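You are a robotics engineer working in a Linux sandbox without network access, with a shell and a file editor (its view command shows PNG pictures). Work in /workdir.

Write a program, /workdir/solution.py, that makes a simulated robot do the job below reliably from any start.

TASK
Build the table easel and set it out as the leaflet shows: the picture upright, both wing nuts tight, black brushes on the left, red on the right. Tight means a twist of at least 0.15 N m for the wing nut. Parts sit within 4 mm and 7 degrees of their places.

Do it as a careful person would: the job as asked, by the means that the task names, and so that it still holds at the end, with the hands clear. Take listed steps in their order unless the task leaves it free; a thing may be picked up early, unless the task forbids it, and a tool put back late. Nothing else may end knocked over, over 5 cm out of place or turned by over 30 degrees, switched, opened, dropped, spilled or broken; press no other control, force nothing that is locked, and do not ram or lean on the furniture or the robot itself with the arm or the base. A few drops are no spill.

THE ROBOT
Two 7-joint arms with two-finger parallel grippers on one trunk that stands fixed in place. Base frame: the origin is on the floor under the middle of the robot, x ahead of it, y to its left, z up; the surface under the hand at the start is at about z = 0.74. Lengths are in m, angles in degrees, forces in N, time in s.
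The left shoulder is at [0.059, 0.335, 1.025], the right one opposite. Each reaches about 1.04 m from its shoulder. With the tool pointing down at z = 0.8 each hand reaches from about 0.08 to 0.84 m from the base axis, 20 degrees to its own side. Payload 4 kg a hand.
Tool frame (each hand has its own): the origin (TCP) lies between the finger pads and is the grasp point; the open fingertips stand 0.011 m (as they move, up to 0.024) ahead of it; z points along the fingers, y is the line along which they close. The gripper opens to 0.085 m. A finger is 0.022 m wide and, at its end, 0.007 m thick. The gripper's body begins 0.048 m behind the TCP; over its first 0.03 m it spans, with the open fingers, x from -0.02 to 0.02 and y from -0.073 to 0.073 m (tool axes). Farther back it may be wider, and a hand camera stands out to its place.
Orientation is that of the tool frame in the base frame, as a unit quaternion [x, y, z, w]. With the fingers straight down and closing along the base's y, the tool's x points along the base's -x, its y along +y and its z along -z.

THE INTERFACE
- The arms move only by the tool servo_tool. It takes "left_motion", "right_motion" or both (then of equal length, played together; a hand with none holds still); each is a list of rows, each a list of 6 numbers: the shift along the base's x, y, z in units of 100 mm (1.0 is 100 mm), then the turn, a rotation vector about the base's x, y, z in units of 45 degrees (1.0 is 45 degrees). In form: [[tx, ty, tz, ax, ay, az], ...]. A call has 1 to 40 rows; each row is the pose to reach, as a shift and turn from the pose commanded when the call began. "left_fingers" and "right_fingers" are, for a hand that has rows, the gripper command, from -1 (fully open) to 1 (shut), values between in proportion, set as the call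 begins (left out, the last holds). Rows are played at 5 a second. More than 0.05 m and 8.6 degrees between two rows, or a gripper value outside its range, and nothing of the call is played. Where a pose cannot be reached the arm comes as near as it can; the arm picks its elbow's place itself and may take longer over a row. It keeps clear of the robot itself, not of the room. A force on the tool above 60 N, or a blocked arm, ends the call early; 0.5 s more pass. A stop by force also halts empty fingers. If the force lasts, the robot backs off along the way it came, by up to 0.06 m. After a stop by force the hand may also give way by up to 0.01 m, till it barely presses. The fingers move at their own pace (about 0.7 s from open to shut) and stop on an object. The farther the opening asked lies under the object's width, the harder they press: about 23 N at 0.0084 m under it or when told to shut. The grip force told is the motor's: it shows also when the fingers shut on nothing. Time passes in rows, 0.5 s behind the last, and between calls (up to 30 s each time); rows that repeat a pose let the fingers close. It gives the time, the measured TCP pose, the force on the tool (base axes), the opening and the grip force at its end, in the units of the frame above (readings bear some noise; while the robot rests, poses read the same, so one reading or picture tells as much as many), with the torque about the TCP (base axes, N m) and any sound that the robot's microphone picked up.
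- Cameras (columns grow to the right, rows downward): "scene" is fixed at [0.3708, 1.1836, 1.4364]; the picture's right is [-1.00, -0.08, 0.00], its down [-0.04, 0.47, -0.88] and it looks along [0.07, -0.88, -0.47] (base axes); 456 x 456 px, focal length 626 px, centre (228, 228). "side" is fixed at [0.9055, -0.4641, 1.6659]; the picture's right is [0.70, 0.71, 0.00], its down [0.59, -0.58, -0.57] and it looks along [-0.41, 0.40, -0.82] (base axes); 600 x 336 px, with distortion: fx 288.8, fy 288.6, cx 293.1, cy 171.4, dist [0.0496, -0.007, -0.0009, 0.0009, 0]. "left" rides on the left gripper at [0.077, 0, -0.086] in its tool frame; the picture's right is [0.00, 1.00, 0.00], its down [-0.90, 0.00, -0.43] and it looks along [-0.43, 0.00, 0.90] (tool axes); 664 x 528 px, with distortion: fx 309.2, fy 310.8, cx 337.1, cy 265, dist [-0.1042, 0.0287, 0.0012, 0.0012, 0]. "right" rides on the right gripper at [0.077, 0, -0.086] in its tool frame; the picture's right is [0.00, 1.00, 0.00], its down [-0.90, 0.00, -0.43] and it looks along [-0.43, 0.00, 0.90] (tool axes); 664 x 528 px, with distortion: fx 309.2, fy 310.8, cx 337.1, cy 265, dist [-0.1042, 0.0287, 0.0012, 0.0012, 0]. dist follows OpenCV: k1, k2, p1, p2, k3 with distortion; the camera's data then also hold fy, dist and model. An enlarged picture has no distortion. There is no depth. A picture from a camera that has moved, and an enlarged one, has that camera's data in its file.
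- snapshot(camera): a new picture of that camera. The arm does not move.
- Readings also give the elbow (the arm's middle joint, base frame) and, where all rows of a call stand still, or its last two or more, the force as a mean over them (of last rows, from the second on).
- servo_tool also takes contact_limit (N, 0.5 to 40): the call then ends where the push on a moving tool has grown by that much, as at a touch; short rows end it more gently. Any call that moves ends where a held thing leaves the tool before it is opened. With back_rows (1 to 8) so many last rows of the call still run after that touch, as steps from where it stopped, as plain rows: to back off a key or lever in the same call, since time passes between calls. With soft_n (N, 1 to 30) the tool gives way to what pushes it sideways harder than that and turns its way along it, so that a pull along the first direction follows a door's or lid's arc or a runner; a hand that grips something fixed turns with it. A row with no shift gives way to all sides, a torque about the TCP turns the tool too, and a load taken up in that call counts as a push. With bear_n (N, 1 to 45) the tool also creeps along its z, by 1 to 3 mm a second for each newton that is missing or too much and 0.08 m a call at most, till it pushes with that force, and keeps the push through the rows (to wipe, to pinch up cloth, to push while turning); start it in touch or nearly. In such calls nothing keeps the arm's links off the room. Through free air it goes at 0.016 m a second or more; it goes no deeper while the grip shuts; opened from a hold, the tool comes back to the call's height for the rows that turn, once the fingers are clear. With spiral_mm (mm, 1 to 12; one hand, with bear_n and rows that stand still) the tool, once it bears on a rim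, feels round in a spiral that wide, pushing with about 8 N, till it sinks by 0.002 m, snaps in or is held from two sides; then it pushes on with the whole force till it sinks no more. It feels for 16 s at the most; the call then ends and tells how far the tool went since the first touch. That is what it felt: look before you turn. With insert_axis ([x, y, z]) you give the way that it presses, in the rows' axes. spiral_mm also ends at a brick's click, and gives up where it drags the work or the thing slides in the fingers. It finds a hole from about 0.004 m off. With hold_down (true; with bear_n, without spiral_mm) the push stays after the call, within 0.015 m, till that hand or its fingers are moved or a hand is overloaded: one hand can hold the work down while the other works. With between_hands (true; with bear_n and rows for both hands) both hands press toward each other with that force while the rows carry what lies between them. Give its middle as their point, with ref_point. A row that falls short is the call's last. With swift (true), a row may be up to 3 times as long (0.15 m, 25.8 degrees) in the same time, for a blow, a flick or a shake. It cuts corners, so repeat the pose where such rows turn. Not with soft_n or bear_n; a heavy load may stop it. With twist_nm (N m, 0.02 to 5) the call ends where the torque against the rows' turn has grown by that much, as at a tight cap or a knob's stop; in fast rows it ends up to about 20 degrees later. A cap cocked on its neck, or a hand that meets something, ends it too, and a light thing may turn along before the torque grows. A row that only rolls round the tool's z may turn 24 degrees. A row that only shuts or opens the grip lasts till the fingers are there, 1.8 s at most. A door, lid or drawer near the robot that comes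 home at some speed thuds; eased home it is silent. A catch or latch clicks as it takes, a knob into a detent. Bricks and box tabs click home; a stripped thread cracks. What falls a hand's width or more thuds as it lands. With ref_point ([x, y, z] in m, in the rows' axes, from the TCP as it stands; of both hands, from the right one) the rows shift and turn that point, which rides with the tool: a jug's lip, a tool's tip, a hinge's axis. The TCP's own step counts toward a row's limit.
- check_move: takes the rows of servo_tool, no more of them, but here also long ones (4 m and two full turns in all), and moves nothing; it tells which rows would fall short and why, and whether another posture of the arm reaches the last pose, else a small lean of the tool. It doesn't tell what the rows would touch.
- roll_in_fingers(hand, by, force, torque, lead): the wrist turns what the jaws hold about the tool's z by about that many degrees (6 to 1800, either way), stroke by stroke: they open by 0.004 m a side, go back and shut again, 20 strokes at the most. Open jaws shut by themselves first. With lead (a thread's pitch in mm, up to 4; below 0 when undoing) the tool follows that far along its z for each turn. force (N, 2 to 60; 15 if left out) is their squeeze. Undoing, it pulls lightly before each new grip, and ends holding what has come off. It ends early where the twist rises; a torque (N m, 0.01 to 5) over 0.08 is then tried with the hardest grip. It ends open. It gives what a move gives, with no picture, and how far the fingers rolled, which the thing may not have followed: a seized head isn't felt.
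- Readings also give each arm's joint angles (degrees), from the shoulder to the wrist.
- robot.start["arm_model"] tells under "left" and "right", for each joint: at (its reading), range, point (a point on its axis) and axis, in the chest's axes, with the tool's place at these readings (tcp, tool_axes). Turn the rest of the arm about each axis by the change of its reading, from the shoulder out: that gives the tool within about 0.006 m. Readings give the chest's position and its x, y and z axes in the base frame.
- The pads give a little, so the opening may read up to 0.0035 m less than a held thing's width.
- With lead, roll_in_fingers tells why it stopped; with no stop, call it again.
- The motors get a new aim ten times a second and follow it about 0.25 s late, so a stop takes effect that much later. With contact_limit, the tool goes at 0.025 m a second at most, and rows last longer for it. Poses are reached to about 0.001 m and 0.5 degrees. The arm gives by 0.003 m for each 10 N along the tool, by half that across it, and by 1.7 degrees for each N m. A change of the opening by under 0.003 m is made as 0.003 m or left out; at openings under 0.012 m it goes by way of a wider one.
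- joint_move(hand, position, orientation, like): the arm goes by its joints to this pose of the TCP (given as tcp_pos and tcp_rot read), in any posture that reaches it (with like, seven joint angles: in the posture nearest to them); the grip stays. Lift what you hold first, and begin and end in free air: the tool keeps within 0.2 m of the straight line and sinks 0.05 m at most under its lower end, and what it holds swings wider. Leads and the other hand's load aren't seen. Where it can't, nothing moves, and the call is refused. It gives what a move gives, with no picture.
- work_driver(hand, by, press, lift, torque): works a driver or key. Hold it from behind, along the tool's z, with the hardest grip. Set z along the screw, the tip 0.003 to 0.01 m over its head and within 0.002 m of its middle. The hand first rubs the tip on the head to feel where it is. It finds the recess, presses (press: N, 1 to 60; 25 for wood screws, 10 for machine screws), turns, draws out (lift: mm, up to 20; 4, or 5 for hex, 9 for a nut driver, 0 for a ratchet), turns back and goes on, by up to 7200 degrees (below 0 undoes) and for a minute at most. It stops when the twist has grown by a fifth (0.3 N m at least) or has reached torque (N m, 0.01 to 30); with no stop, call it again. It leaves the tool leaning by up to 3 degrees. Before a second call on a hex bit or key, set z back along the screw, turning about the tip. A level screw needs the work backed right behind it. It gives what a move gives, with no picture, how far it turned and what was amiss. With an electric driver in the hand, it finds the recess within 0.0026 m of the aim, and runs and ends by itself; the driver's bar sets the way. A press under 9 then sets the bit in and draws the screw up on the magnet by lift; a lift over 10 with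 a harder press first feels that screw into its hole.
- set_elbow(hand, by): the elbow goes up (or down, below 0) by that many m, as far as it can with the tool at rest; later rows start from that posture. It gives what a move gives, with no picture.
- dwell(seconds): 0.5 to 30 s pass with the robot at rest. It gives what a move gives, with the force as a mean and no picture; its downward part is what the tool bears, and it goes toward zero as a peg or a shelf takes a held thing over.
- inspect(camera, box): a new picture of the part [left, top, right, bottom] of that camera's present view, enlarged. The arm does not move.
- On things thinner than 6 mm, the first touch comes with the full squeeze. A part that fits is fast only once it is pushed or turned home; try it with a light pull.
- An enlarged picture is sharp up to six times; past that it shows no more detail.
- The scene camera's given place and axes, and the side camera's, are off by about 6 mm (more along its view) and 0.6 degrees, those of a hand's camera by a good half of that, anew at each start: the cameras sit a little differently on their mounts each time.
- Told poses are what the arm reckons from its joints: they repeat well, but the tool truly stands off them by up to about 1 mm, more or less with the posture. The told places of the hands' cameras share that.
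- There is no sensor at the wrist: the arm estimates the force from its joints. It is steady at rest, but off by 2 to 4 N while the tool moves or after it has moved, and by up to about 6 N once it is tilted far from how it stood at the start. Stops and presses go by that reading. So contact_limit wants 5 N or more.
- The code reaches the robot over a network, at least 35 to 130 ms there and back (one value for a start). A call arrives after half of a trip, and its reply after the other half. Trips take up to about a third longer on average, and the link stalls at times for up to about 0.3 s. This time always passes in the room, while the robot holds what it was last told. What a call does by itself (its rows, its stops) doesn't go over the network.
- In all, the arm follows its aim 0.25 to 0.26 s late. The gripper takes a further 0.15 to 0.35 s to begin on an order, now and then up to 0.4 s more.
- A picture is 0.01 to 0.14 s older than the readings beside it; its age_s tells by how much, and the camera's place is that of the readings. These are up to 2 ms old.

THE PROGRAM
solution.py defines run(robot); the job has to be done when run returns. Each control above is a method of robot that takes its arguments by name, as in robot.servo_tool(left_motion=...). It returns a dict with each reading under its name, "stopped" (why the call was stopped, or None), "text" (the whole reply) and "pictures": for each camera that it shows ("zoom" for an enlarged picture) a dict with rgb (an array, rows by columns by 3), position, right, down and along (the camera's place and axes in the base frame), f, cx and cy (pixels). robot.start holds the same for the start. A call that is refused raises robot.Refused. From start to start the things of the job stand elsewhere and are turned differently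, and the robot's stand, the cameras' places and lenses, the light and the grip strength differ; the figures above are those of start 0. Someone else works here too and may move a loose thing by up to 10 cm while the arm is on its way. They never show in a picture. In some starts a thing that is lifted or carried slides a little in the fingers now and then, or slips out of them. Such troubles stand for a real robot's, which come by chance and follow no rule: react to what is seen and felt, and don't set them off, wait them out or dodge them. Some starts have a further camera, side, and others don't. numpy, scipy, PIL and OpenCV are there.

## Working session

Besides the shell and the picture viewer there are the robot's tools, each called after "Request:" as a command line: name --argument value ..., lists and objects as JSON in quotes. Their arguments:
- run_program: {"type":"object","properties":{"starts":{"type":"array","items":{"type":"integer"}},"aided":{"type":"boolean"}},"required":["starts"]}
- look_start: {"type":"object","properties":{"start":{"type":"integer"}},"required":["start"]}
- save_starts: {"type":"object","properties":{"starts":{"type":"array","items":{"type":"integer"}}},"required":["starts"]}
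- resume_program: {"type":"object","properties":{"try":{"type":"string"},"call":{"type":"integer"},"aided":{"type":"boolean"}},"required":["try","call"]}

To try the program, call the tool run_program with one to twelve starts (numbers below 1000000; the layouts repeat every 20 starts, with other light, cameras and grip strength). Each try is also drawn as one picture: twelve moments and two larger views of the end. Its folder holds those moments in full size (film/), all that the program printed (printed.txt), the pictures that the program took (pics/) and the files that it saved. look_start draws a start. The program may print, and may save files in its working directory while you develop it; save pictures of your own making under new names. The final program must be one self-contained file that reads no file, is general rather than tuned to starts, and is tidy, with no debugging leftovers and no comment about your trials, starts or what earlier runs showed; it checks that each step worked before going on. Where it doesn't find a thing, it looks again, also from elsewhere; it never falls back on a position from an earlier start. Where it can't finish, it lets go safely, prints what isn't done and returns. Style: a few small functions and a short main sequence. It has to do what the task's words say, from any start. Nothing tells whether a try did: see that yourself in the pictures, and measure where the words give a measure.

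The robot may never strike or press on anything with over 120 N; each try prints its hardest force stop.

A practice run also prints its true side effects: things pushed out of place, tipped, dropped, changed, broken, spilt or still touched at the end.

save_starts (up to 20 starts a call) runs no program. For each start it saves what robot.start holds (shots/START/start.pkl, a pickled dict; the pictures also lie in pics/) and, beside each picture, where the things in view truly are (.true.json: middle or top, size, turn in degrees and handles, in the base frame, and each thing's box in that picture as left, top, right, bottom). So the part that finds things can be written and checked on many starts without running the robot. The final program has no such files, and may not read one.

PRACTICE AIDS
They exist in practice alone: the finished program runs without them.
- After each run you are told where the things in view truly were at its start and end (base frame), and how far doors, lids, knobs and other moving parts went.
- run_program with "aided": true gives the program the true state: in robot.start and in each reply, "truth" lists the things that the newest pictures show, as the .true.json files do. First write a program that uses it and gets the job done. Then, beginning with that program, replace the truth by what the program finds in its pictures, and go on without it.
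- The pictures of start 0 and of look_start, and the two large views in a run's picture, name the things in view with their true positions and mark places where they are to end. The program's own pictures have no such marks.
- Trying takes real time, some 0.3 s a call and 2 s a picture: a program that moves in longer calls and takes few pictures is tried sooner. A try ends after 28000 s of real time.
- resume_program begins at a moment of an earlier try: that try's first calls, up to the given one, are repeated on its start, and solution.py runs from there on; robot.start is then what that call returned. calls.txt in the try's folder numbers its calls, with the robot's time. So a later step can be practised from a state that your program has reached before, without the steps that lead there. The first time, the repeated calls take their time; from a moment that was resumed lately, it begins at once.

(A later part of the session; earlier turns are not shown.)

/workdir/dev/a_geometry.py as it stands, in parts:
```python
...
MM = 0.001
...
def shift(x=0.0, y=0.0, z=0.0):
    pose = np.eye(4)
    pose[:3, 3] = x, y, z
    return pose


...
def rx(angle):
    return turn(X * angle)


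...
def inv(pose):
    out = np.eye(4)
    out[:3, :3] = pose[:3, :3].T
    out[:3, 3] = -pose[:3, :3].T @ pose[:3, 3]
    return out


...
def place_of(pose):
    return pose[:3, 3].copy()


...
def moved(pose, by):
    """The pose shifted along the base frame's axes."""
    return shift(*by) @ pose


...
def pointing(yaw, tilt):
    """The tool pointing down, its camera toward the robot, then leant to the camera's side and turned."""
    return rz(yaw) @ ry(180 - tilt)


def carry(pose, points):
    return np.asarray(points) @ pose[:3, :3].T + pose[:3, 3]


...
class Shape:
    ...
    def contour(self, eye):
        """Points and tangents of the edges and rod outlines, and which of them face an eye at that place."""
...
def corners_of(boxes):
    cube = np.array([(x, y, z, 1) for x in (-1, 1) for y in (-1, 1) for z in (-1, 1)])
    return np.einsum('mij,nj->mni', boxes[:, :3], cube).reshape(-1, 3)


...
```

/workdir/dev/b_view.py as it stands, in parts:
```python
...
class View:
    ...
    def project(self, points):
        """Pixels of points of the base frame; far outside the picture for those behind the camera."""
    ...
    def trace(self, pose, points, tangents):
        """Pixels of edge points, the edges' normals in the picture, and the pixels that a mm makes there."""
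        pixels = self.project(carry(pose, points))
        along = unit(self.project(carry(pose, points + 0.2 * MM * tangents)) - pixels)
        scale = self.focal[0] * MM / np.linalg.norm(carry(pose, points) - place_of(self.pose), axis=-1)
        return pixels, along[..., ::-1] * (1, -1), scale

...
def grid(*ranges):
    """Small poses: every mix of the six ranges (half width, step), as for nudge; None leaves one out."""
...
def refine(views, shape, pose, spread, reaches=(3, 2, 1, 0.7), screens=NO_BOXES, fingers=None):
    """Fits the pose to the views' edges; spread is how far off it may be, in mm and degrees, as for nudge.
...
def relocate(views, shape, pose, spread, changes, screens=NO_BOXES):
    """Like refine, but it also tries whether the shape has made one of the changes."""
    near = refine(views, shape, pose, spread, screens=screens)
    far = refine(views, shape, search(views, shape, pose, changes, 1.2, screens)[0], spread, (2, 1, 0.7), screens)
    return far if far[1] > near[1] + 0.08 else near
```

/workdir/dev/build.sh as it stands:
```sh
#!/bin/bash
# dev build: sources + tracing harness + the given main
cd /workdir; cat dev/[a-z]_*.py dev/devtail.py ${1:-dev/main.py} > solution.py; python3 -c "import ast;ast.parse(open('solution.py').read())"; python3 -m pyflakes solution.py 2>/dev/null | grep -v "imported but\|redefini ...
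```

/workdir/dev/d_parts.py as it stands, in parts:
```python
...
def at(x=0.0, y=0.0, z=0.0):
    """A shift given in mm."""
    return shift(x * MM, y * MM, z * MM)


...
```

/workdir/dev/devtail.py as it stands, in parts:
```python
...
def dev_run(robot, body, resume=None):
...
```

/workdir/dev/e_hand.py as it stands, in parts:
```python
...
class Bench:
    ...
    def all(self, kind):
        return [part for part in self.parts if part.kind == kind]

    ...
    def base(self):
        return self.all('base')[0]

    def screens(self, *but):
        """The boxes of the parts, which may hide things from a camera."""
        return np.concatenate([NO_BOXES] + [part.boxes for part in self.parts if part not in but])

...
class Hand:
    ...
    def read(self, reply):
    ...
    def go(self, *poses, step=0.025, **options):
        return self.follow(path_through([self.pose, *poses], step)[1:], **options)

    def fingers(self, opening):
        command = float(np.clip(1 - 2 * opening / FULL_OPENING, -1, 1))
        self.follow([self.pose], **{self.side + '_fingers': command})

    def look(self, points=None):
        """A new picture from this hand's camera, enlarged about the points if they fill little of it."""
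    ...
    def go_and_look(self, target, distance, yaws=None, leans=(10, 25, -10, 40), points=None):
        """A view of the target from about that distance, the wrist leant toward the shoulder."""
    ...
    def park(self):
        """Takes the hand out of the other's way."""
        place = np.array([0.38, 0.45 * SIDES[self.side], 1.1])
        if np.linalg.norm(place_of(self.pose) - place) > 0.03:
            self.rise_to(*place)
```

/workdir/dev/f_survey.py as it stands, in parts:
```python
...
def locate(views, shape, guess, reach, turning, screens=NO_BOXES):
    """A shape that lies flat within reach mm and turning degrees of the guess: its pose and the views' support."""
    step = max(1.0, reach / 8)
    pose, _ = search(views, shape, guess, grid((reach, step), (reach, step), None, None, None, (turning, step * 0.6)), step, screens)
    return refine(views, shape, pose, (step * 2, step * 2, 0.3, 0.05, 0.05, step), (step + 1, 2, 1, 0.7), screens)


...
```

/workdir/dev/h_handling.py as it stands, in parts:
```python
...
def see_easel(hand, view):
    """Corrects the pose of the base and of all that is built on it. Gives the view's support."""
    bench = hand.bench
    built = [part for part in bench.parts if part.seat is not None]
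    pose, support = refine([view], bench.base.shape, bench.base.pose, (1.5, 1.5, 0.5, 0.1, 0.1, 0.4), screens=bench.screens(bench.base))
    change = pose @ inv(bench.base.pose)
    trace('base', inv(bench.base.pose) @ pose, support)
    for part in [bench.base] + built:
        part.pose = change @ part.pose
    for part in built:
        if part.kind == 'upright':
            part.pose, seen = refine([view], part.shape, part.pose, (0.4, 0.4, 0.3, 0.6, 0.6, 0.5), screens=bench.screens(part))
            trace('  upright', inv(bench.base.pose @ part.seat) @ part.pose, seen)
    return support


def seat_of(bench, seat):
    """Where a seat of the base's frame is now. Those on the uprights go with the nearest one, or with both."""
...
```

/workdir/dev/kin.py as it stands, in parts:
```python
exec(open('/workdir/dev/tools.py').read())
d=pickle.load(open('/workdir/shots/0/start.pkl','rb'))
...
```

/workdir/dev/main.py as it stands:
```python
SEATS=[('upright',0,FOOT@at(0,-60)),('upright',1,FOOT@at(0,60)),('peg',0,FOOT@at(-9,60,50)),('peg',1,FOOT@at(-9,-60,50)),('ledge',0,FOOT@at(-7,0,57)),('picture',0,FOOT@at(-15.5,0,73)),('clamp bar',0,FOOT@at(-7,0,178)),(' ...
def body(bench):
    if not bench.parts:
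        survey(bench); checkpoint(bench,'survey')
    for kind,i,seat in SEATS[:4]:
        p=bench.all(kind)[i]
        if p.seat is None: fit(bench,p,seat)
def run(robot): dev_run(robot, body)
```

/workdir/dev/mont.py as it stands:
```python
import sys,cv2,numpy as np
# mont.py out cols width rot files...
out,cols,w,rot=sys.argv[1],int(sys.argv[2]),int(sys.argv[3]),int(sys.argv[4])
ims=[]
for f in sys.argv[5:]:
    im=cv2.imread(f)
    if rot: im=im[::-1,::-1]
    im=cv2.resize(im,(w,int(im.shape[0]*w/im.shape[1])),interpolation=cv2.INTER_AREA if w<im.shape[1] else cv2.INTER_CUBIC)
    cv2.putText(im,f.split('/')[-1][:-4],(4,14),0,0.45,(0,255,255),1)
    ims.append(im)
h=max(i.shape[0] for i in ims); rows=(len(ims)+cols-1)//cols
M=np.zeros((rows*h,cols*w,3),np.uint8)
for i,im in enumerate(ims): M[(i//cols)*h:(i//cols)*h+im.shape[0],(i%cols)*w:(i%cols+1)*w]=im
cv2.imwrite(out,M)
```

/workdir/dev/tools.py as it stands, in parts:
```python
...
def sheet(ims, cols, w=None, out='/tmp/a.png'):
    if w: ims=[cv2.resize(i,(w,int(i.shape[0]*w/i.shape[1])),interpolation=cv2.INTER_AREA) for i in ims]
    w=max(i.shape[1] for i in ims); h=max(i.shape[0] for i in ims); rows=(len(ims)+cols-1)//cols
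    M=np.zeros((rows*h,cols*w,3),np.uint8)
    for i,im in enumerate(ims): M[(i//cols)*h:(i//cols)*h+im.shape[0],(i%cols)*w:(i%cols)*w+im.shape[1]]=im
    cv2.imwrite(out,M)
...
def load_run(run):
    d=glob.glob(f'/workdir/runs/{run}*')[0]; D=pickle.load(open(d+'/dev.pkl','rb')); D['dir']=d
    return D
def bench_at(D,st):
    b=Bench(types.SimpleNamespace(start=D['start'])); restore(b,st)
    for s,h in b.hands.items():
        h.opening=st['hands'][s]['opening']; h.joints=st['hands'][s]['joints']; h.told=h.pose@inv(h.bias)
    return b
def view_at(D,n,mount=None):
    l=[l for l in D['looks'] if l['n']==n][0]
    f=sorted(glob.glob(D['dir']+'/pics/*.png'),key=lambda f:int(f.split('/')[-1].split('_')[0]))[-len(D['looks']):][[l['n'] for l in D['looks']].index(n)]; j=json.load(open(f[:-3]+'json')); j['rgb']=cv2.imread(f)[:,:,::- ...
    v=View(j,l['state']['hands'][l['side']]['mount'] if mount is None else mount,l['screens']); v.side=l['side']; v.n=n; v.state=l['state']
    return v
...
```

Request:
run_program --starts '[0]'

```text
start 0: the program ran to its end; ended at 195 s after 122 calls; force stops 0; side effects: none; picture: runs/009_start0/film.png
truly, at the start (base frame, m): easel base middle [0.531, 0.049, 0.77], turned -86.0 degrees; easel upright middle [0.656, 0.425, 0.859], turned -89.0 degrees; ledge peg middle [0.484, -0.165, 0.761], turned -90.0 degrees; steel washer middle [0.48, -0.265, 0.756], turned -90.0 degrees; blue water pot middle [0.358, -0.309, 0.761], turned 43.0 degrees; easel upright middle [0.657, 0.305, 0.859], turned -89.0 degrees; ledge peg middle [0.484, -0.215, 0.761], turned -90.0 degrees; steel washer middle [0.48, -0.315, 0.756], turned -90.0 degrees; blue water pot middle [0.731, -0.359, 0.761], turned 106.0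 degrees; easel ledge middle [0.549, 0.364, 0.757], turned -89.0 degrees; painted landscape block middle [0.604, 0.364, 0.798], turned -89.0 degrees; easel clamp bar middle [0.484, 0.363, 0.758], turned -89.0 degrees; easel head rail middle [0.421, 0.362, 0.758], turned -89.0 degrees; four well china palette middle [0.541, -0.24, 0.754], turned -90.0 degrees; black mop paintbrush middle [0.658, -0.165, 0.83], turned -90.0 degrees; black mop paintbrush middle [0.658, -0.265, 0.83], turned -90.0 degrees
truly, at the end (base frame, m): easel base middle [0.544, 0.052, 0.77], turned -89.0 degrees; easel upright middle [0.618, 0.114, 0.875], turned -89.0 degrees; ledge peg middle [0.581, 0.113, 0.818], turned -91.0 degrees; steel washer middle [0.48, -0.265, 0.756], turned -90.0 degrees; blue water pot middle [0.358, -0.309, 0.761], turned 43.0 degrees; easel upright middle [0.62, -0.006, 0.875], turned -89.0 degrees; ledge peg middle [0.584, -0.006, 0.817], turned -91.0 degrees; steel washer middle [0.48, -0.315, 0.756], turned -90.0 degrees; blue water pot middle [0.731, -0.359, 0.761], turned 106.0 degrees; easel ledge middle [0.549, 0.364, 0.757], turned -89.0 degrees; painted landscape block middle [0.604, 0.364, 0.798], turned -89.0 degrees; easel clamp bar middle [0.484, 0.363, 0.758], turned -89.0 degrees; easel head rail middle [0.421, 0.362, 0.758], turned -89.0 degrees; four well china palette middle [0.541, -0.24, 0.754], turned -90.0 degrees; black mop paintbrush middle [0.658, -0.164, 0.83], turned -90.0 degrees; black mop paintbrush middle [0.658, -0.264, 0.83], turned -90.0 degrees
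[122 195s] real 174 cpu 19.3
```

```bash
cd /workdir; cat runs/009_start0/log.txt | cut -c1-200
```

```text
[19 45s] calibrate right [-3.12 -2.65  1.38 -0.21 -0.06 -0.31] <530.4 49.7 740.2|0.0 0.0 4.4> 0.9
[21 50s] small tray <540.5 -238.4 740.2|-0.0 -0.0 0.4> 0.824 0.979
[28 64s] calibrate left [-4.59 -3.84  2.73 -0.03  0.28  0.08] <530.1 49.2 740.4|-0.0 0.0 4.0> 0.93
[30 69s] wood tray <547.6 363.7 740.2|0.0 0.0 0.8> 0.512 0.799
[30 69s] === checkpoint survey
[30 69s] plan upright 1.53 left <-9.5 0.0 136.3|0.0 138.0 0.0> <0.0 0.0 0.0|0.0 0.0 0.0>
[33 76s] lying upright <0.6 0.5 0.7|0.1 0.1 0.0> 1
[36 80s] gripped 18.1 18 [-0.9 -0.8  0.4]
[37 82s] lifted 18.1 [ 0.3 -0.9 -2.9] [0.03 0.   0.06]
[38 85s] === checkpoint hover upright
[39 85s] held upright <-0.1 0.2 0.1|-0.0 -0.5 -0.0> 0.965
[39 85s] base <-0.9 -0.0 0.2|0.0 0.1 -0.0> 0.856
[39 85s] off <2.4 -0.3 4.8|-0.2 -0.7 -0.3>
[41 86s] held upright <0.0 -0.0 -0.0|-0.0 -0.0 0.0> 0.947
[41 86s] base <0.3 0.2 0.2|0.0 0.0 0.0> 0.881
[41 86s] off <-0.7 -1.1 0.5|-0.3 0.1 0.1>
[43 87s] held upright <0.1 -0.1 -0.2|-0.1 -0.1 0.0> 0.982
[43 87s] base <0.1 -0.2 0.0|-0.0 0.0 0.0> 0.868
[43 87s] off <-0.2 0.6 -0.1|0.3 0.0 0.2>
[45 91s] feed 27.4 None [ 1.26 -0.73  3.2 ] [ 0.06 -0.12  0.08] <1.2 -0.0 27.4|-0.2 -0.3 -0.4>
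[46 93s] feed 4.13 None [-1.34  0.48  0.76] [ 0.05 -0.05 -0.05] <-0.2 -0.2 4.1|-0.2 0.0 -0.5>
[47 95s] feed -0.656 None [-0.68  0.62  2.11] [ 0.17  0.21 -0.05] <-0.2 -0.5 -0.7|-0.2 0.0 -0.5>
[51 99s] base <-0.1 0.5 0.1|0.1 0.0 0.1> 0.922
[51 99s]   upright <0.3 -0.4 -0.4|-0.0 1.3 0.1> 0.955
[51 99s] seated upright <-0.2 -0.1 -0.0|-0.0 0.3 -0.1> 0.97
[51 99s] === checkpoint done upright
[51 99s] plan upright 1.75 left <-9.5 0.0 136.3|0.0 138.0 0.0> <0.0 0.0 0.0|0.0 0.0 0.0>
[57 110s] lying upright <0.4 0.1 0.3|0.1 0.1 0.1> 1
[60 114s] gripped 18.1 18 [-2.3 -1.6 -1. ]
[61 116s] lifted 18.1 [-2.5 -2.  -0.9] [ 0.23 -0.09  0.2 ]
[62 120s] === checkpoint hover upright
[63 120s] held upright <0.2 -0.4 -0.1|0.0 -0.5 -0.0> 0.947
[63 120s] base <-0.3 -0.2 -0.2|-0.1 0.0 -0.1> 0.885
[63 120s]   upright <0.2 -0.7 -0.4|0.2 1.2 0.1> 0.934
[63 120s] off <0.5 -0.3 6.2|0.1 -0.7 0.2>
[65 121s] held upright <0.1 0.0 -0.2|-0.0 -0.0 -0.0> 0.965
[65 121s] base <0.0 -0.0 -0.1|-0.0 0.0 -0.0> 0.867
[65 121s]   upright <0.3 -0.8 -0.4|0.2 1.2 0.1> 0.918
[65 121s] off <0.7 1.2 -0.0|0.2 -0.2 0.2>
[67 122s] held upright <-0.0 -0.0 0.1|-0.0 0.0 0.0> 0.965
[67 122s] base <-0.1 0.3 0.1|-0.0 -0.0 -0.0> 0.873
[67 122s]   upright <0.4 -1.0 -0.5|0.2 1.2 0.1> 0.943
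[67 122s] off <-0.8 0.4 0.0|0.3 0.4 -0.2>
[69 123s] held upright <0.0 0.0 -0.1|0.0 -0.0 -0.0> 0.93
[69 123s] base <0.3 -0.2 -0.0|-0.0 0.0 -0.0> 0.888
[69 123s]   upright <0.5 -1.0 -0.5|0.1 1.1 -0.0> 0.943
[69 123s] off <0.0 -0.9 0.3|-0.3 -0.2 0.2>
[71 127s] feed 25.5 None [-2.5  -0.99 -3.24] [ 0.05 -0.66  0.14] <0.6 0.4 25.5|0.1 0.0 -0.3>
[72 129s] feed 4.6 None [ 0.17 -2.4  -1.19] [0.23 0.06 0.23] <-0.3 -0.0 4.6|0.1 0.2 -0.3>
[73 131s] feed -0.203 None [-1.1  -2.36  2.13] [ 0.28 -0.16  0.19] <0.1 0.4 -0.2|0.1 -0.1 -0.3>
[77 135s] base <-0.3 -0.0 -0.3|-0.0 0.0 -0.1> 0.879
[77 135s]   upright <0.6 -0.8 -0.5|0.2 1.2 0.1> 0.809
[77 135s]   upright <0.2 -0.1 -0.2|0.2 1.1 0.0> 0.97
[77 135s] seated upright <-0.3 -0.0 0.0|0.0 0.3 -0.1> 0.97
[77 135s] === checkpoint done upright
[77 135s] plan peg 2 right <-22.9 0.0 18.3|0.0 165.0 0.0> <0.0 0.0 0.0|30.0 0.0 0.0>
[81 144s] lying peg <1.3 0.0 0.4|-0.0 0.1 -0.6> 0.918
[84 149s] gripped 14 14 [0.1 1.4 0.2]
[85 151s] lifted 14 [-0.8  1.1  0.6] [-0.14 -0.37 -0.03]
[86 153s] === checkpoint hover peg
[87 153s] held peg <-1.8 0.6 -0.1|-0.1 2.6 0.4> 0.758
[87 153s] base <2.0 -0.1 0.3|0.1 -0.1 0.5> 0.948
[87 153s]   upright <0.6 -0.8 -0.5|0.2 1.2 0.1> 0
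[87 153s]   upright <0.2 0.1 -0.0|0.2 1.4 0.1> 0.792
[87 153s] off <-6.1 -0.2 -0.9|0.3 2.3 -0.8>
[89 154s] held peg <-0.0 0.1 -0.2|0.1 0.3 0.4> 0.774
[89 154s] base <-0.1 -0.2 0.1|0.0 -0.0 -0.0> 0.871
[89 154s]   upright <0.6 -0.8 -0.5|0.2 1.2 0.1> 0
[89 154s]   upright <0.2 0.3 -0.0|0.0 1.3 0.1> 0.708
[89 154s] off <-0.6 0.5 -0.6|-0.2 0.4 0.0>
[91 155s] held peg <-0.3 0.0 0.4|0.0 -0.0 0.1> 0.79
[91 155s] base <0.1 0.2 0.1|-0.0 -0.0 0.1> 0.923
[91 155s]   upright <0.6 -0.8 -0.5|0.2 1.2 0.1> 0
[91 155s]   upright <0.2 0.1 -0.0|0.0 1.3 0.2> 0.833
[91 155s] off <0.4 -0.7 -0.4|-0.0 -0.2 -0.4>
[93 156s] held peg <0.0 0.0 -0.1|0.0 0.1 0.1> 0.823
[93 156s] base <0.1 0.1 0.1|-0.0 -0.0 -0.0> 0.916
[93 156s]   upright <0.6 -0.8 -0.5|0.2 1.2 0.1> 0
[93 156s]   upright <0.3 -0.0 0.0|-0.0 1.4 0.2> 0.826
[93 156s] off <0.3 0.4 0.9|0.4 0.2 0.0>
[95 160s] feed 23.4 None [-1.39 -0.46 -0.63] [-0.1  -0.2   0.22] <-23.4 -0.3 -1.3|-0.3 0.3 -0.2>
[96 162s] feed 8.64 None [-7.33 -0.14  0.9 ] [-0.12 -0.37  0.16] <-8.6 1.1 -1.8|-0.3 0.6 -0.0>
[97 164s]   * servo_tool stopped in row 8 (right hand): the force on the tool changed by as much as was asked; the commanded pose now lies on the row's line, as far along as the tool got 
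[97 164s] feed 4.48 stop [-1.37  0.84 -1.38] [-0.08 -0.42  0.21] <-4.5 0.8 -0.6|-0.2 0.6 0.0>
[101 168s] base <-0.3 -0.9 0.4|-0.0 -0.0 0.6> 0.217
[101 168s]   upright <0.6 -0.6 -0.5|-0.1 1.2 0.2> 0.28
[101 168s]   upright <0.3 -0.1 0.0|-0.1 1.3 0.5> 0.429
[101 168s] seated peg <1.1 0.4 -3.1|0.0 0.5 -0.3> 0.632
[101 168s] === checkpoint done peg
[101 168s] plan peg 1.9 right <-22.9 0.0 18.3|0.0 165.0 0.0> <0.0 0.0 0.0|30.0 0.0 0.0>
[104 172s] lying peg <1.2 0.4 0.4|-0.0 0.2 -0.2> 0.959
[107 177s] gripped 14 14 [-0.1  0.9 -0.4]
[108 179s] lifted 14 [ 0.5  0.6 -1. ] [-0.06 -0.1   0.05]
[109 181s] === checkpoint hover peg
[110 181s] held peg <-1.6 0.0 0.1|0.0 2.3 0.2> 0.79
[110 181s] base <-0.2 0.6 -0.2|-0.0 0.0 0.1> 0.196
[110 181s]   upright <0.3 -0.7 -0.9|1.0 0.6 0.4> 0.333
[110 181s]   upright <-1.1 1.5 0.0|0.3 2.1 0.6> 0.674
[110 181s] off <-4.9 0.4 -0.4|-0.1 2.4 -0.5>
[112 182s] held peg <-0.4 -0.0 -0.0|0.1 0.7 0.2> 0.742
[112 182s] base <-0.1 2.1 -0.5|-0.0 0.0 0.3> 0.317
[112 182s]   upright <0.4 -0.8 -1.0|0.7 0.5 0.8> 0.417
[112 182s]   upright <-0.2 0.6 -0.0|0.6 2.6 1.0> 0.667
[112 182s] off <0.1 -1.7 2.2|0.0 0.3 -0.1>
[114 183s] held peg <0.0 0.1 -0.1|-0.1 0.0 -0.2> 0.79
[114 183s] base <0.5 0.3 -0.3|0.0 0.0 0.2> 0.266
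[114 183s]   upright <0.5 -1.1 -0.9|0.7 0.8 1.1> 0.5
[114 183s]   upright <-0.2 0.4 -0.0|0.7 2.3 0.4> 0.638
[114 183s] off <-1.4 -0.2 0.1|0.0 0.3 -0.1>
[116 187s] feed 21.2 None [ 0.07  1.55 -1.34] [-0.2  -0.33  0.13] <-21.2 0.4 -0.0|0.1 -0.1 0.2>
[117 189s]   * servo_tool stopped in row 6 (right hand): the force on the tool changed by as much as was asked; the commanded pose now lies on the row's line, as far along as the tool got 
[117 189s] feed 10.7 stop [ 1.49  0.52 -1.26] [-0.11 -0.17  0.07] <-10.7 0.7 -1.4|-0.0 0.1 0.1>
[118 191s]   * servo_tool stopped in row 8 (right hand): the force on the tool changed by as much as was asked; the commanded pose now lies on the row's line, as far along as the tool got 
[118 191s] feed 8.97 stop [ 0.05  0.01 -1.64] [-0.1  -0.1   0.13] <-9.0 0.5 -0.6|0.0 0.1 -0.0>
[122 195s] base <0.9 -0.2 0.1|0.0 0.0 0.4> 0.224
[122 195s]   upright <0.1 -0.0 -0.9|0.2 0.5 0.9> 0.682
[122 195s]   upright <0.3 0.1 0.1|0.2 2.5 0.9> 0.323
[122 195s] seated peg <0.6 -0.4 1.3|-0.0 -0.1 -0.9> 0.408
[122 195s] === checkpoint done peg
[122 195s] real 174 cpu 19.3
```

View /workdir/runs/009_start0/film.png

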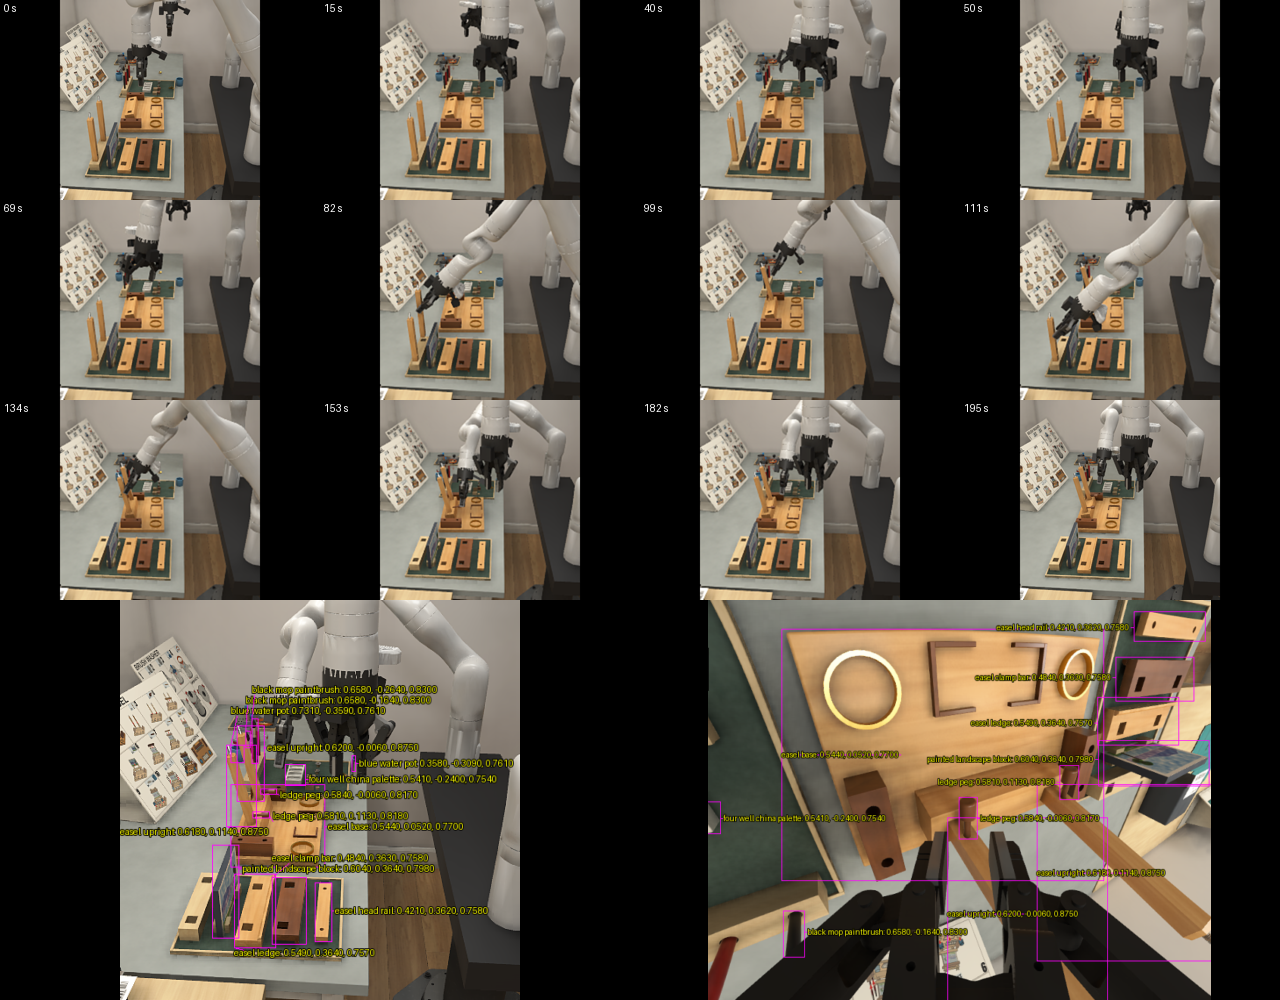

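```bash
cd /workdir; cat > dev/show.py <<'EOF'
# show.py run cols zoom kind[:i]|all n1 n2 ... : views with the model overlay, cropped about a part
exec(open('/workdir/dev/tools.py').read())
D=load_run(sys.argv[1]); cols=int(sys.argv[2]); size=int(sys.argv[3]); what=sys.argv[4]; ims=[]
for a in sys.argv[5:]:
    plain=a.endswith('p'); n=int(a.rstrip('p'))
    v=view_at(D,n); later=[l for l in D['looks'] if l['n']>n]
    b=bench_at(D,v.state); k=1
    if what!='all':
        kind,i,half=(what.split(':')+['0','40'])[:3] if what.count(':')<2 else what.split(':')
        p=b.all(kind)[int(i)]; c=v.project(corners_of(p.boxes).mean(0)[None])[0]; r=float(half)*MM*v.focal[0]/np.linalg.norm(corners_of(p.boxes).mean(0)-place_of(v.pose))
        k=size/(2*r)
    else: k=size/v.size[0]
    k=min(k,8)
    im=cv2.resize(np.ascontiguousarray(v.rgb[:,:,::-1]),None,fx=k,fy=k,interpolation=cv2.INTER_CUBIC)
    if not plain:
      for p in b.parts:
        P,T=v.contour(p.shape,p.pose,b.screens(p))
        for u,w in v.project(carry(p.pose,P)): cv2.circle(im,(int(round(((u+.5)*k-.5)*16)),int(round(((w+.5)*k-.5)*16))),14,(255,0,255),-1,cv2.LINE_AA,4)
    if what!='all': im=cv2.getRectSubPix(im,(size,size),tuple(map(float,c*k)))
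    cv2.putText(im,str(n),(4,14),0,.5,(0,255,255),1); ims.append(im)
sheet(ims,cols)
EOF
python3 dev/show.py 009 4 400 peg:0:45 81 87 93 101p; cp /tmp/a.png /tmp/b.png; python3 dev/show.py 009 4 400 peg:1:45 110p 114p 122p 122; python3 -c "
import cv2,numpy as np;cv2.imwrite('/tmp/a.png',np.vstack([cv2.imread('/tmp/b.png'),cv2.imread('/tmp/a.png')]))"
```

```text
(no output)
```

View /tmp/a.png

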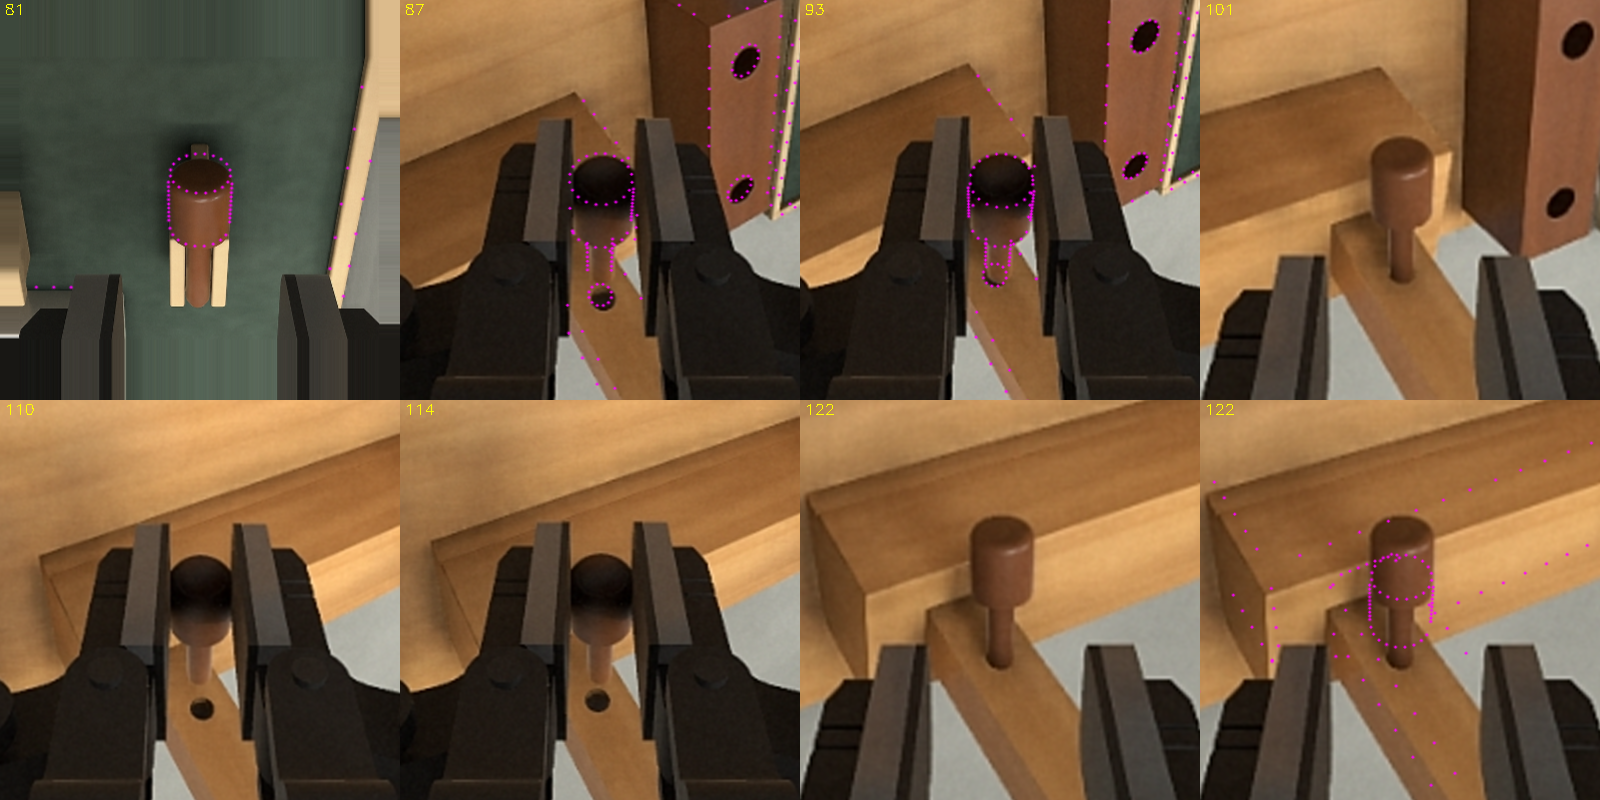

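```bash
cd /workdir; python3 - <<'EOF'
import cv2,numpy as np
im=cv2.imread('runs/002_start0/pics/008_zoom.png')[::-1,::-1]; print(im.shape)
im2=cv2.imread('runs/002_start0/pics/006_zoom.png')[::-1,::-1]
h,w=im.shape[:2]
def c(im,x,y,r=90): return cv2.resize(cv2.getRectSubPix(np.ascontiguousarray(im),(2*r,2*r),(x,y)),(720,720),interpolation=cv2.INTER_CUBIC)
s=w/560
cv2.imwrite('/tmp/a.png',np.hstack([c(im,w-430*s,h-130*s),c(im,w-190*s,h-120*s)]))
EOF
```

```text
(524, 664, 3)
```

View /tmp/a.png

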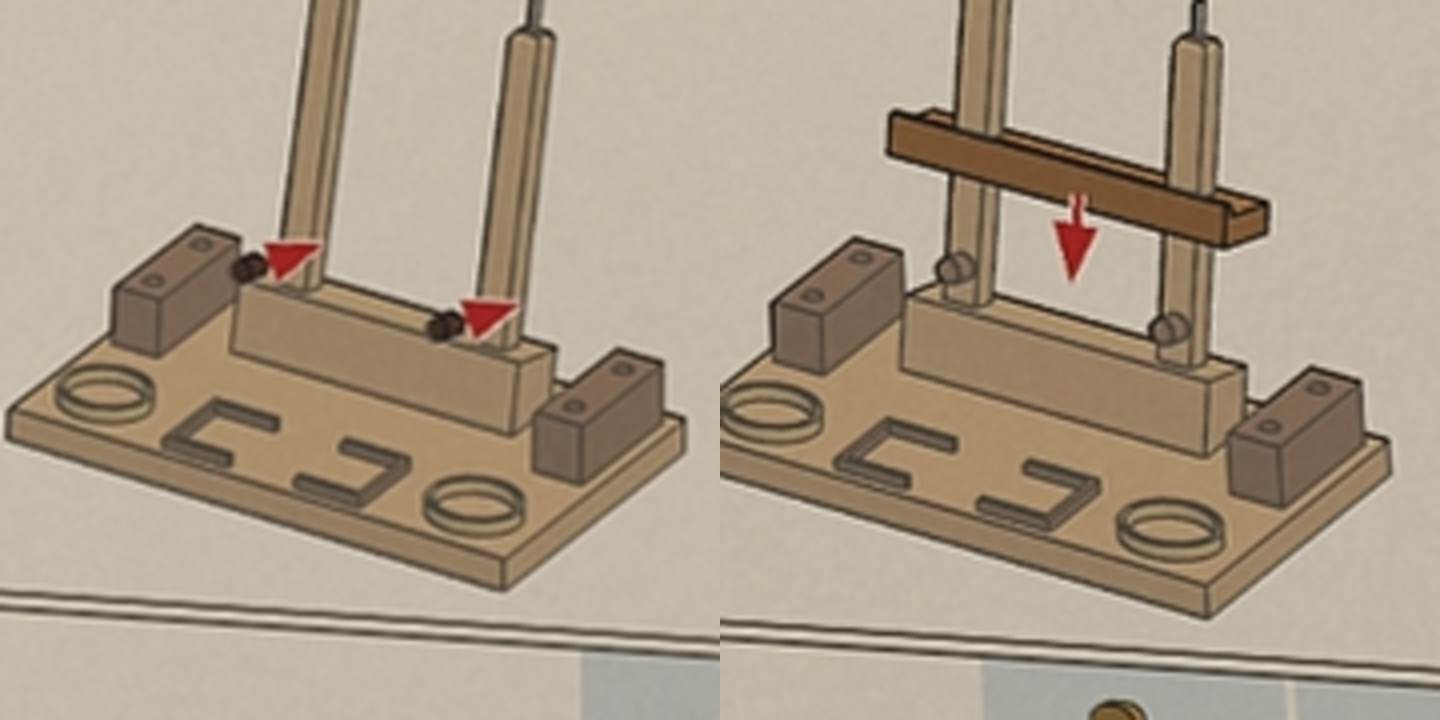

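```bash
cd /workdir; python3 - <<'EOF'
p='dev/h_handling.py'; s=open(p).read()
s=s.replace('''    pose, support = refine([view], bench.base.shape, bench.base.pose, (1.5, 1.5, 0.5, 0.1, 0.1, 0.4), screens=bench.screens(bench.base))
''','''    pose, support = refine([view], bench.base.shape, bench.base.pose, (1.5, 1.5, 0.5, 0.1, 0.1, 0.4), screens=bench.screens(bench.base))
    if support < 0.6:
        other = locate([view], bench.base.shape, bench.base.pose, 24, 8, bench.screens(bench.base))
        pose, support = other if other[1] > support + 0.15 else (pose, support)
''')
open(p,'w').write(s)
EOF
cat > dev/m1.py <<'EOF'
def body(bench):
    R=bench.hands['right']; p=bench.all('peg')[0]
    R.go(R.pose@shift(z=-0.03)); v=R.look(); see_easel(R,v); see_easel(R,v)
    S=seat_of(bench,p.seat)
    def seepeg():
        v=R.look(corners_of(S@at(-10)@p.shape.boxes)); 
        p.pose,sup=relocate([v],p.shape,S@at(-12),(3,.3,.3,.1,1,1),grid((14,1)),bench.screens(p)); trace('peg',inv(S)@p.pose,sup)
    seepeg()
    R.fingers(0)
    G=rx(30)@at(-16-11-3,0,-4)@pointing(0,15)@at(0,0,-24)
    T=S@at(place_of(inv(S)@p.pose)[0]*1000-3)@G
    R.go(moved(T,S[:3,2]*0.03),T,step=0.01); f0=R.force.copy()
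    way=S[:3,0]
    for k in range(1,16):
        R.go(moved(T,way*0.002*k),step=0.001); trace(k*2,(R.force-f0)@S[:3,:3],place_of(inv(S)@R.felt)*1000)
        if k%5==0: see_easel(R,R.look())
    R.go(moved(R.pose,-way*0.01)); R.fingers(0.03); R.go(R.pose@shift(z=-0.06)); see_easel(R,R.look()); S=seat_of(bench,p.seat); seepeg()
    L=bench.hands['left']; R.park(); L.go_and_look(carry(S,(0.018,0,0)),0.2,yaws=[-130,-150,-110],leans=(0,10,20),points=corners_of(S@at(20)@p.shape.boxes))
def run(robot): dev_run(robot, body, ('009_start0',101))
EOF
dev/build.sh dev/m1.py
```

```text
(no output)
```

Request:
resume_program --try "009_start0" --call 101

```text
start 0: the program ran to its end; ended at 204 s after 31 calls; force stops 0; side effects: none; picture: runs/010_start0/film.png
truly, at the start (base frame, m): easel base middle [0.531, 0.049, 0.77], turned -86.0 degrees; easel upright middle [0.656, 0.425, 0.859], turned -89.0 degrees; ledge peg middle [0.484, -0.165, 0.761], turned -90.0 degrees; steel washer middle [0.48, -0.265, 0.756], turned -90.0 degrees; blue water pot middle [0.358, -0.309, 0.761], turned 43.0 degrees; easel upright middle [0.657, 0.305, 0.859], turned -89.0 degrees; ledge peg middle [0.484, -0.215, 0.761], turned -90.0 degrees; steel washer middle [0.48, -0.315, 0.756], turned -90.0 degrees; blue water pot middle [0.731, -0.359, 0.761], turned 106.0 degrees; easel ledge middle [0.549, 0.364, 0.757], turned -89.0 degrees; painted landscape block middle [0.604, 0.364, 0.798], turned -89.0 degrees; easel clamp bar middle [0.484, 0.363, 0.758], turned -89.0 degrees; easel head rail middle [0.421, 0.362, 0.758], turned -89.0 degrees; four well china palette middle [0.541, -0.24, 0.754], turned -90.0 degrees; black mop paintbrush middle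 [0.658, -0.165, 0.83], turned -90.0 degrees; black mop paintbrush middle [0.658, -0.265, 0.83], turned -90.0 degrees
truly, at the end (base frame, m): easel base middle [0.548, 0.057, 0.77], turned -92.0 degrees; easel upright middle [0.625, 0.115, 0.875], turned -92.0 degrees; ledge peg middle [0.587, 0.116, 0.813], turned -84.0 degrees; steel washer middle [0.48, -0.265, 0.756], turned -90.0 degrees; blue water pot middle [0.358, -0.309, 0.761], turned 43.0 degrees; easel upright middle [0.62, -0.006, 0.875], turned -92.0 degrees; ledge peg middle [0.484, -0.214, 0.761], turned -90.0 degrees; steel washer middle [0.48, -0.315, 0.756], turned -90.0 degrees; blue water pot middle [0.731, -0.359, 0.761], turned 106.0 degrees; easel ledge middle [0.549, 0.364, 0.757], turned -89.0 degrees; painted landscape block middle [0.604, 0.364, 0.798], turned -89.0 degrees; easel clamp bar middle [0.484, 0.363, 0.758], turned -89.0 degrees; easel head rail middle [0.421, 0.362, 0.758], turned -89.0 degrees; four well china palette middle [0.541, -0.24, 0.754], turned -90.0 degrees; black mop paintbrush middle [0.658, -0.164, 0.83], turned -90.0 degrees; black mop paintbrush middle [0.658, -0.264, 0.83], turned -90.0 degrees
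[132 203s] real 43.6 cpu 1.67
```

```bash
cd /workdir; cat runs/010_start0/log.txt | cut -c1-200; ls runs/010_start0/pics | tail -20;  python3 dev/mont.py /tmp/a.png 3 560 0 $(ls runs/010_start0/pics/*.png | grep -v "/000" | tail -8)
```

```text
[103 169s] base <11.4 4.0 -0.5|0.0 0.0 -4.6> 0.95
[103 169s]   upright <0.6 -0.6 -0.5|-0.1 1.1 0.1> 0.967
[103 169s]   upright <0.1 0.2 0.0|0.5 1.4 0.5> 0.92
[103 169s] base <0.0 -0.0 -0.1|0.0 0.0 0.0> 0.941
[103 169s]   upright <0.6 -0.6 -0.4|-0.1 1.0 0.0> 0.967
[103 169s]   upright <-0.1 0.3 0.0|0.7 1.2 0.6> 0.92
[104 169s] peg <-10.7 0.6 0.5|-0.0 1.5 -1.8> 0.491
[107 174s] 2 [-1.73 -0.49 -0.03] [-48.51 -10.46  16.93]
[108 175s] 4 [-1.91 -1.19  0.85] [-46.54 -10.37  17.31]
[109 176s] 6 [-1.59 -0.69  0.3 ] [-44.48 -10.39  17.72]
[110 177s] 8 [-3.82 -1.48  2.31] [-43.3  -10.19  17.94]
[111 178s] 10 [-3.67 -1.88  2.54] [-41.73 -10.3   18.25]
[112 178s] base <-0.1 0.5 -0.1|0.0 -0.0 -0.0> 0.944
[112 178s]   upright <0.6 -0.6 -0.4|-0.1 1.0 0.0> 0
[112 178s]   upright <-0.1 0.3 0.0|0.7 1.2 0.6> 0
[113 180s] 12 [-7.81 -4.76  4.89] [-38.84 -10.39  18.32]
[114 181s] 14 [-10.01  -6.15   6.71] [-37.54 -10.    18.47]
[115 182s] 16 [-9.94 -5.45  6.41] [-35.96 -10.51  18.68]
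[116 182s] 18 [-11.08  -5.75   7.01] [-34.56 -10.41  18.85]
[117 184s] 20 [-10.87  -6.95   6.94] [-32.74 -10.62  19.41]
[118 184s] base <0.1 -0.4 0.2|-0.0 0.0 0.0> 0.966
[118 184s]   upright <0.5 -0.8 -0.2|0.2 1.0 -0.1> 1
[118 184s]   upright <-0.1 0.3 0.0|0.7 1.2 0.6> 0
[119 185s] 22 [-17.26 -11.32  12.42] [-30.31 -10.8   19.11]
[120 186s] 24 [-17.83 -10.62  13.23] [-29.04 -10.9   19.37]
[121 187s] 26 [-18.15 -11.32  12.76] [-27.23 -10.92  20.02]
[122 188s] 28 [-8.21 -7.48 13.68] [-19.15  -8.67  21.51]
[123 189s] 30 [-9.67 -7.27 13.29] [-19.13  -8.77  21.41]
[124 189s] base <5.9 4.0 -0.1|-0.0 0.0 -2.0> 0.929
[124 189s]   upright <0.2 -0.8 -0.1|-0.1 1.0 -0.0> 0.95
[124 189s]   upright <-0.1 0.3 0.0|0.7 1.2 0.6> 0
[128 194s] base <0.1 0.0 -0.1|-0.0 -0.0 -0.0> 0.94
[128 194s]   upright <0.2 -0.7 -0.1|-0.2 1.0 -0.1> 0.957
[128 194s]   upright <0.0 0.2 0.1|0.0 1.1 0.4> 0.882
[129 194s] peg <-12.9 0.2 -0.1|0.0 -0.3 -0.7> 0.525
[132 203s] real 43.6 cpu 1.67
125_right.json
125_right.png
127_right.json
127_right.png
128_zoom.json
128_zoom.png
137_right.json
137_right.png
144_right.json
144_right.png
151_right.json
151_right.png
155_right.json
155_right.png
156_zoom.json
156_zoom.png
160_zoom.json
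160_zoom.png
```

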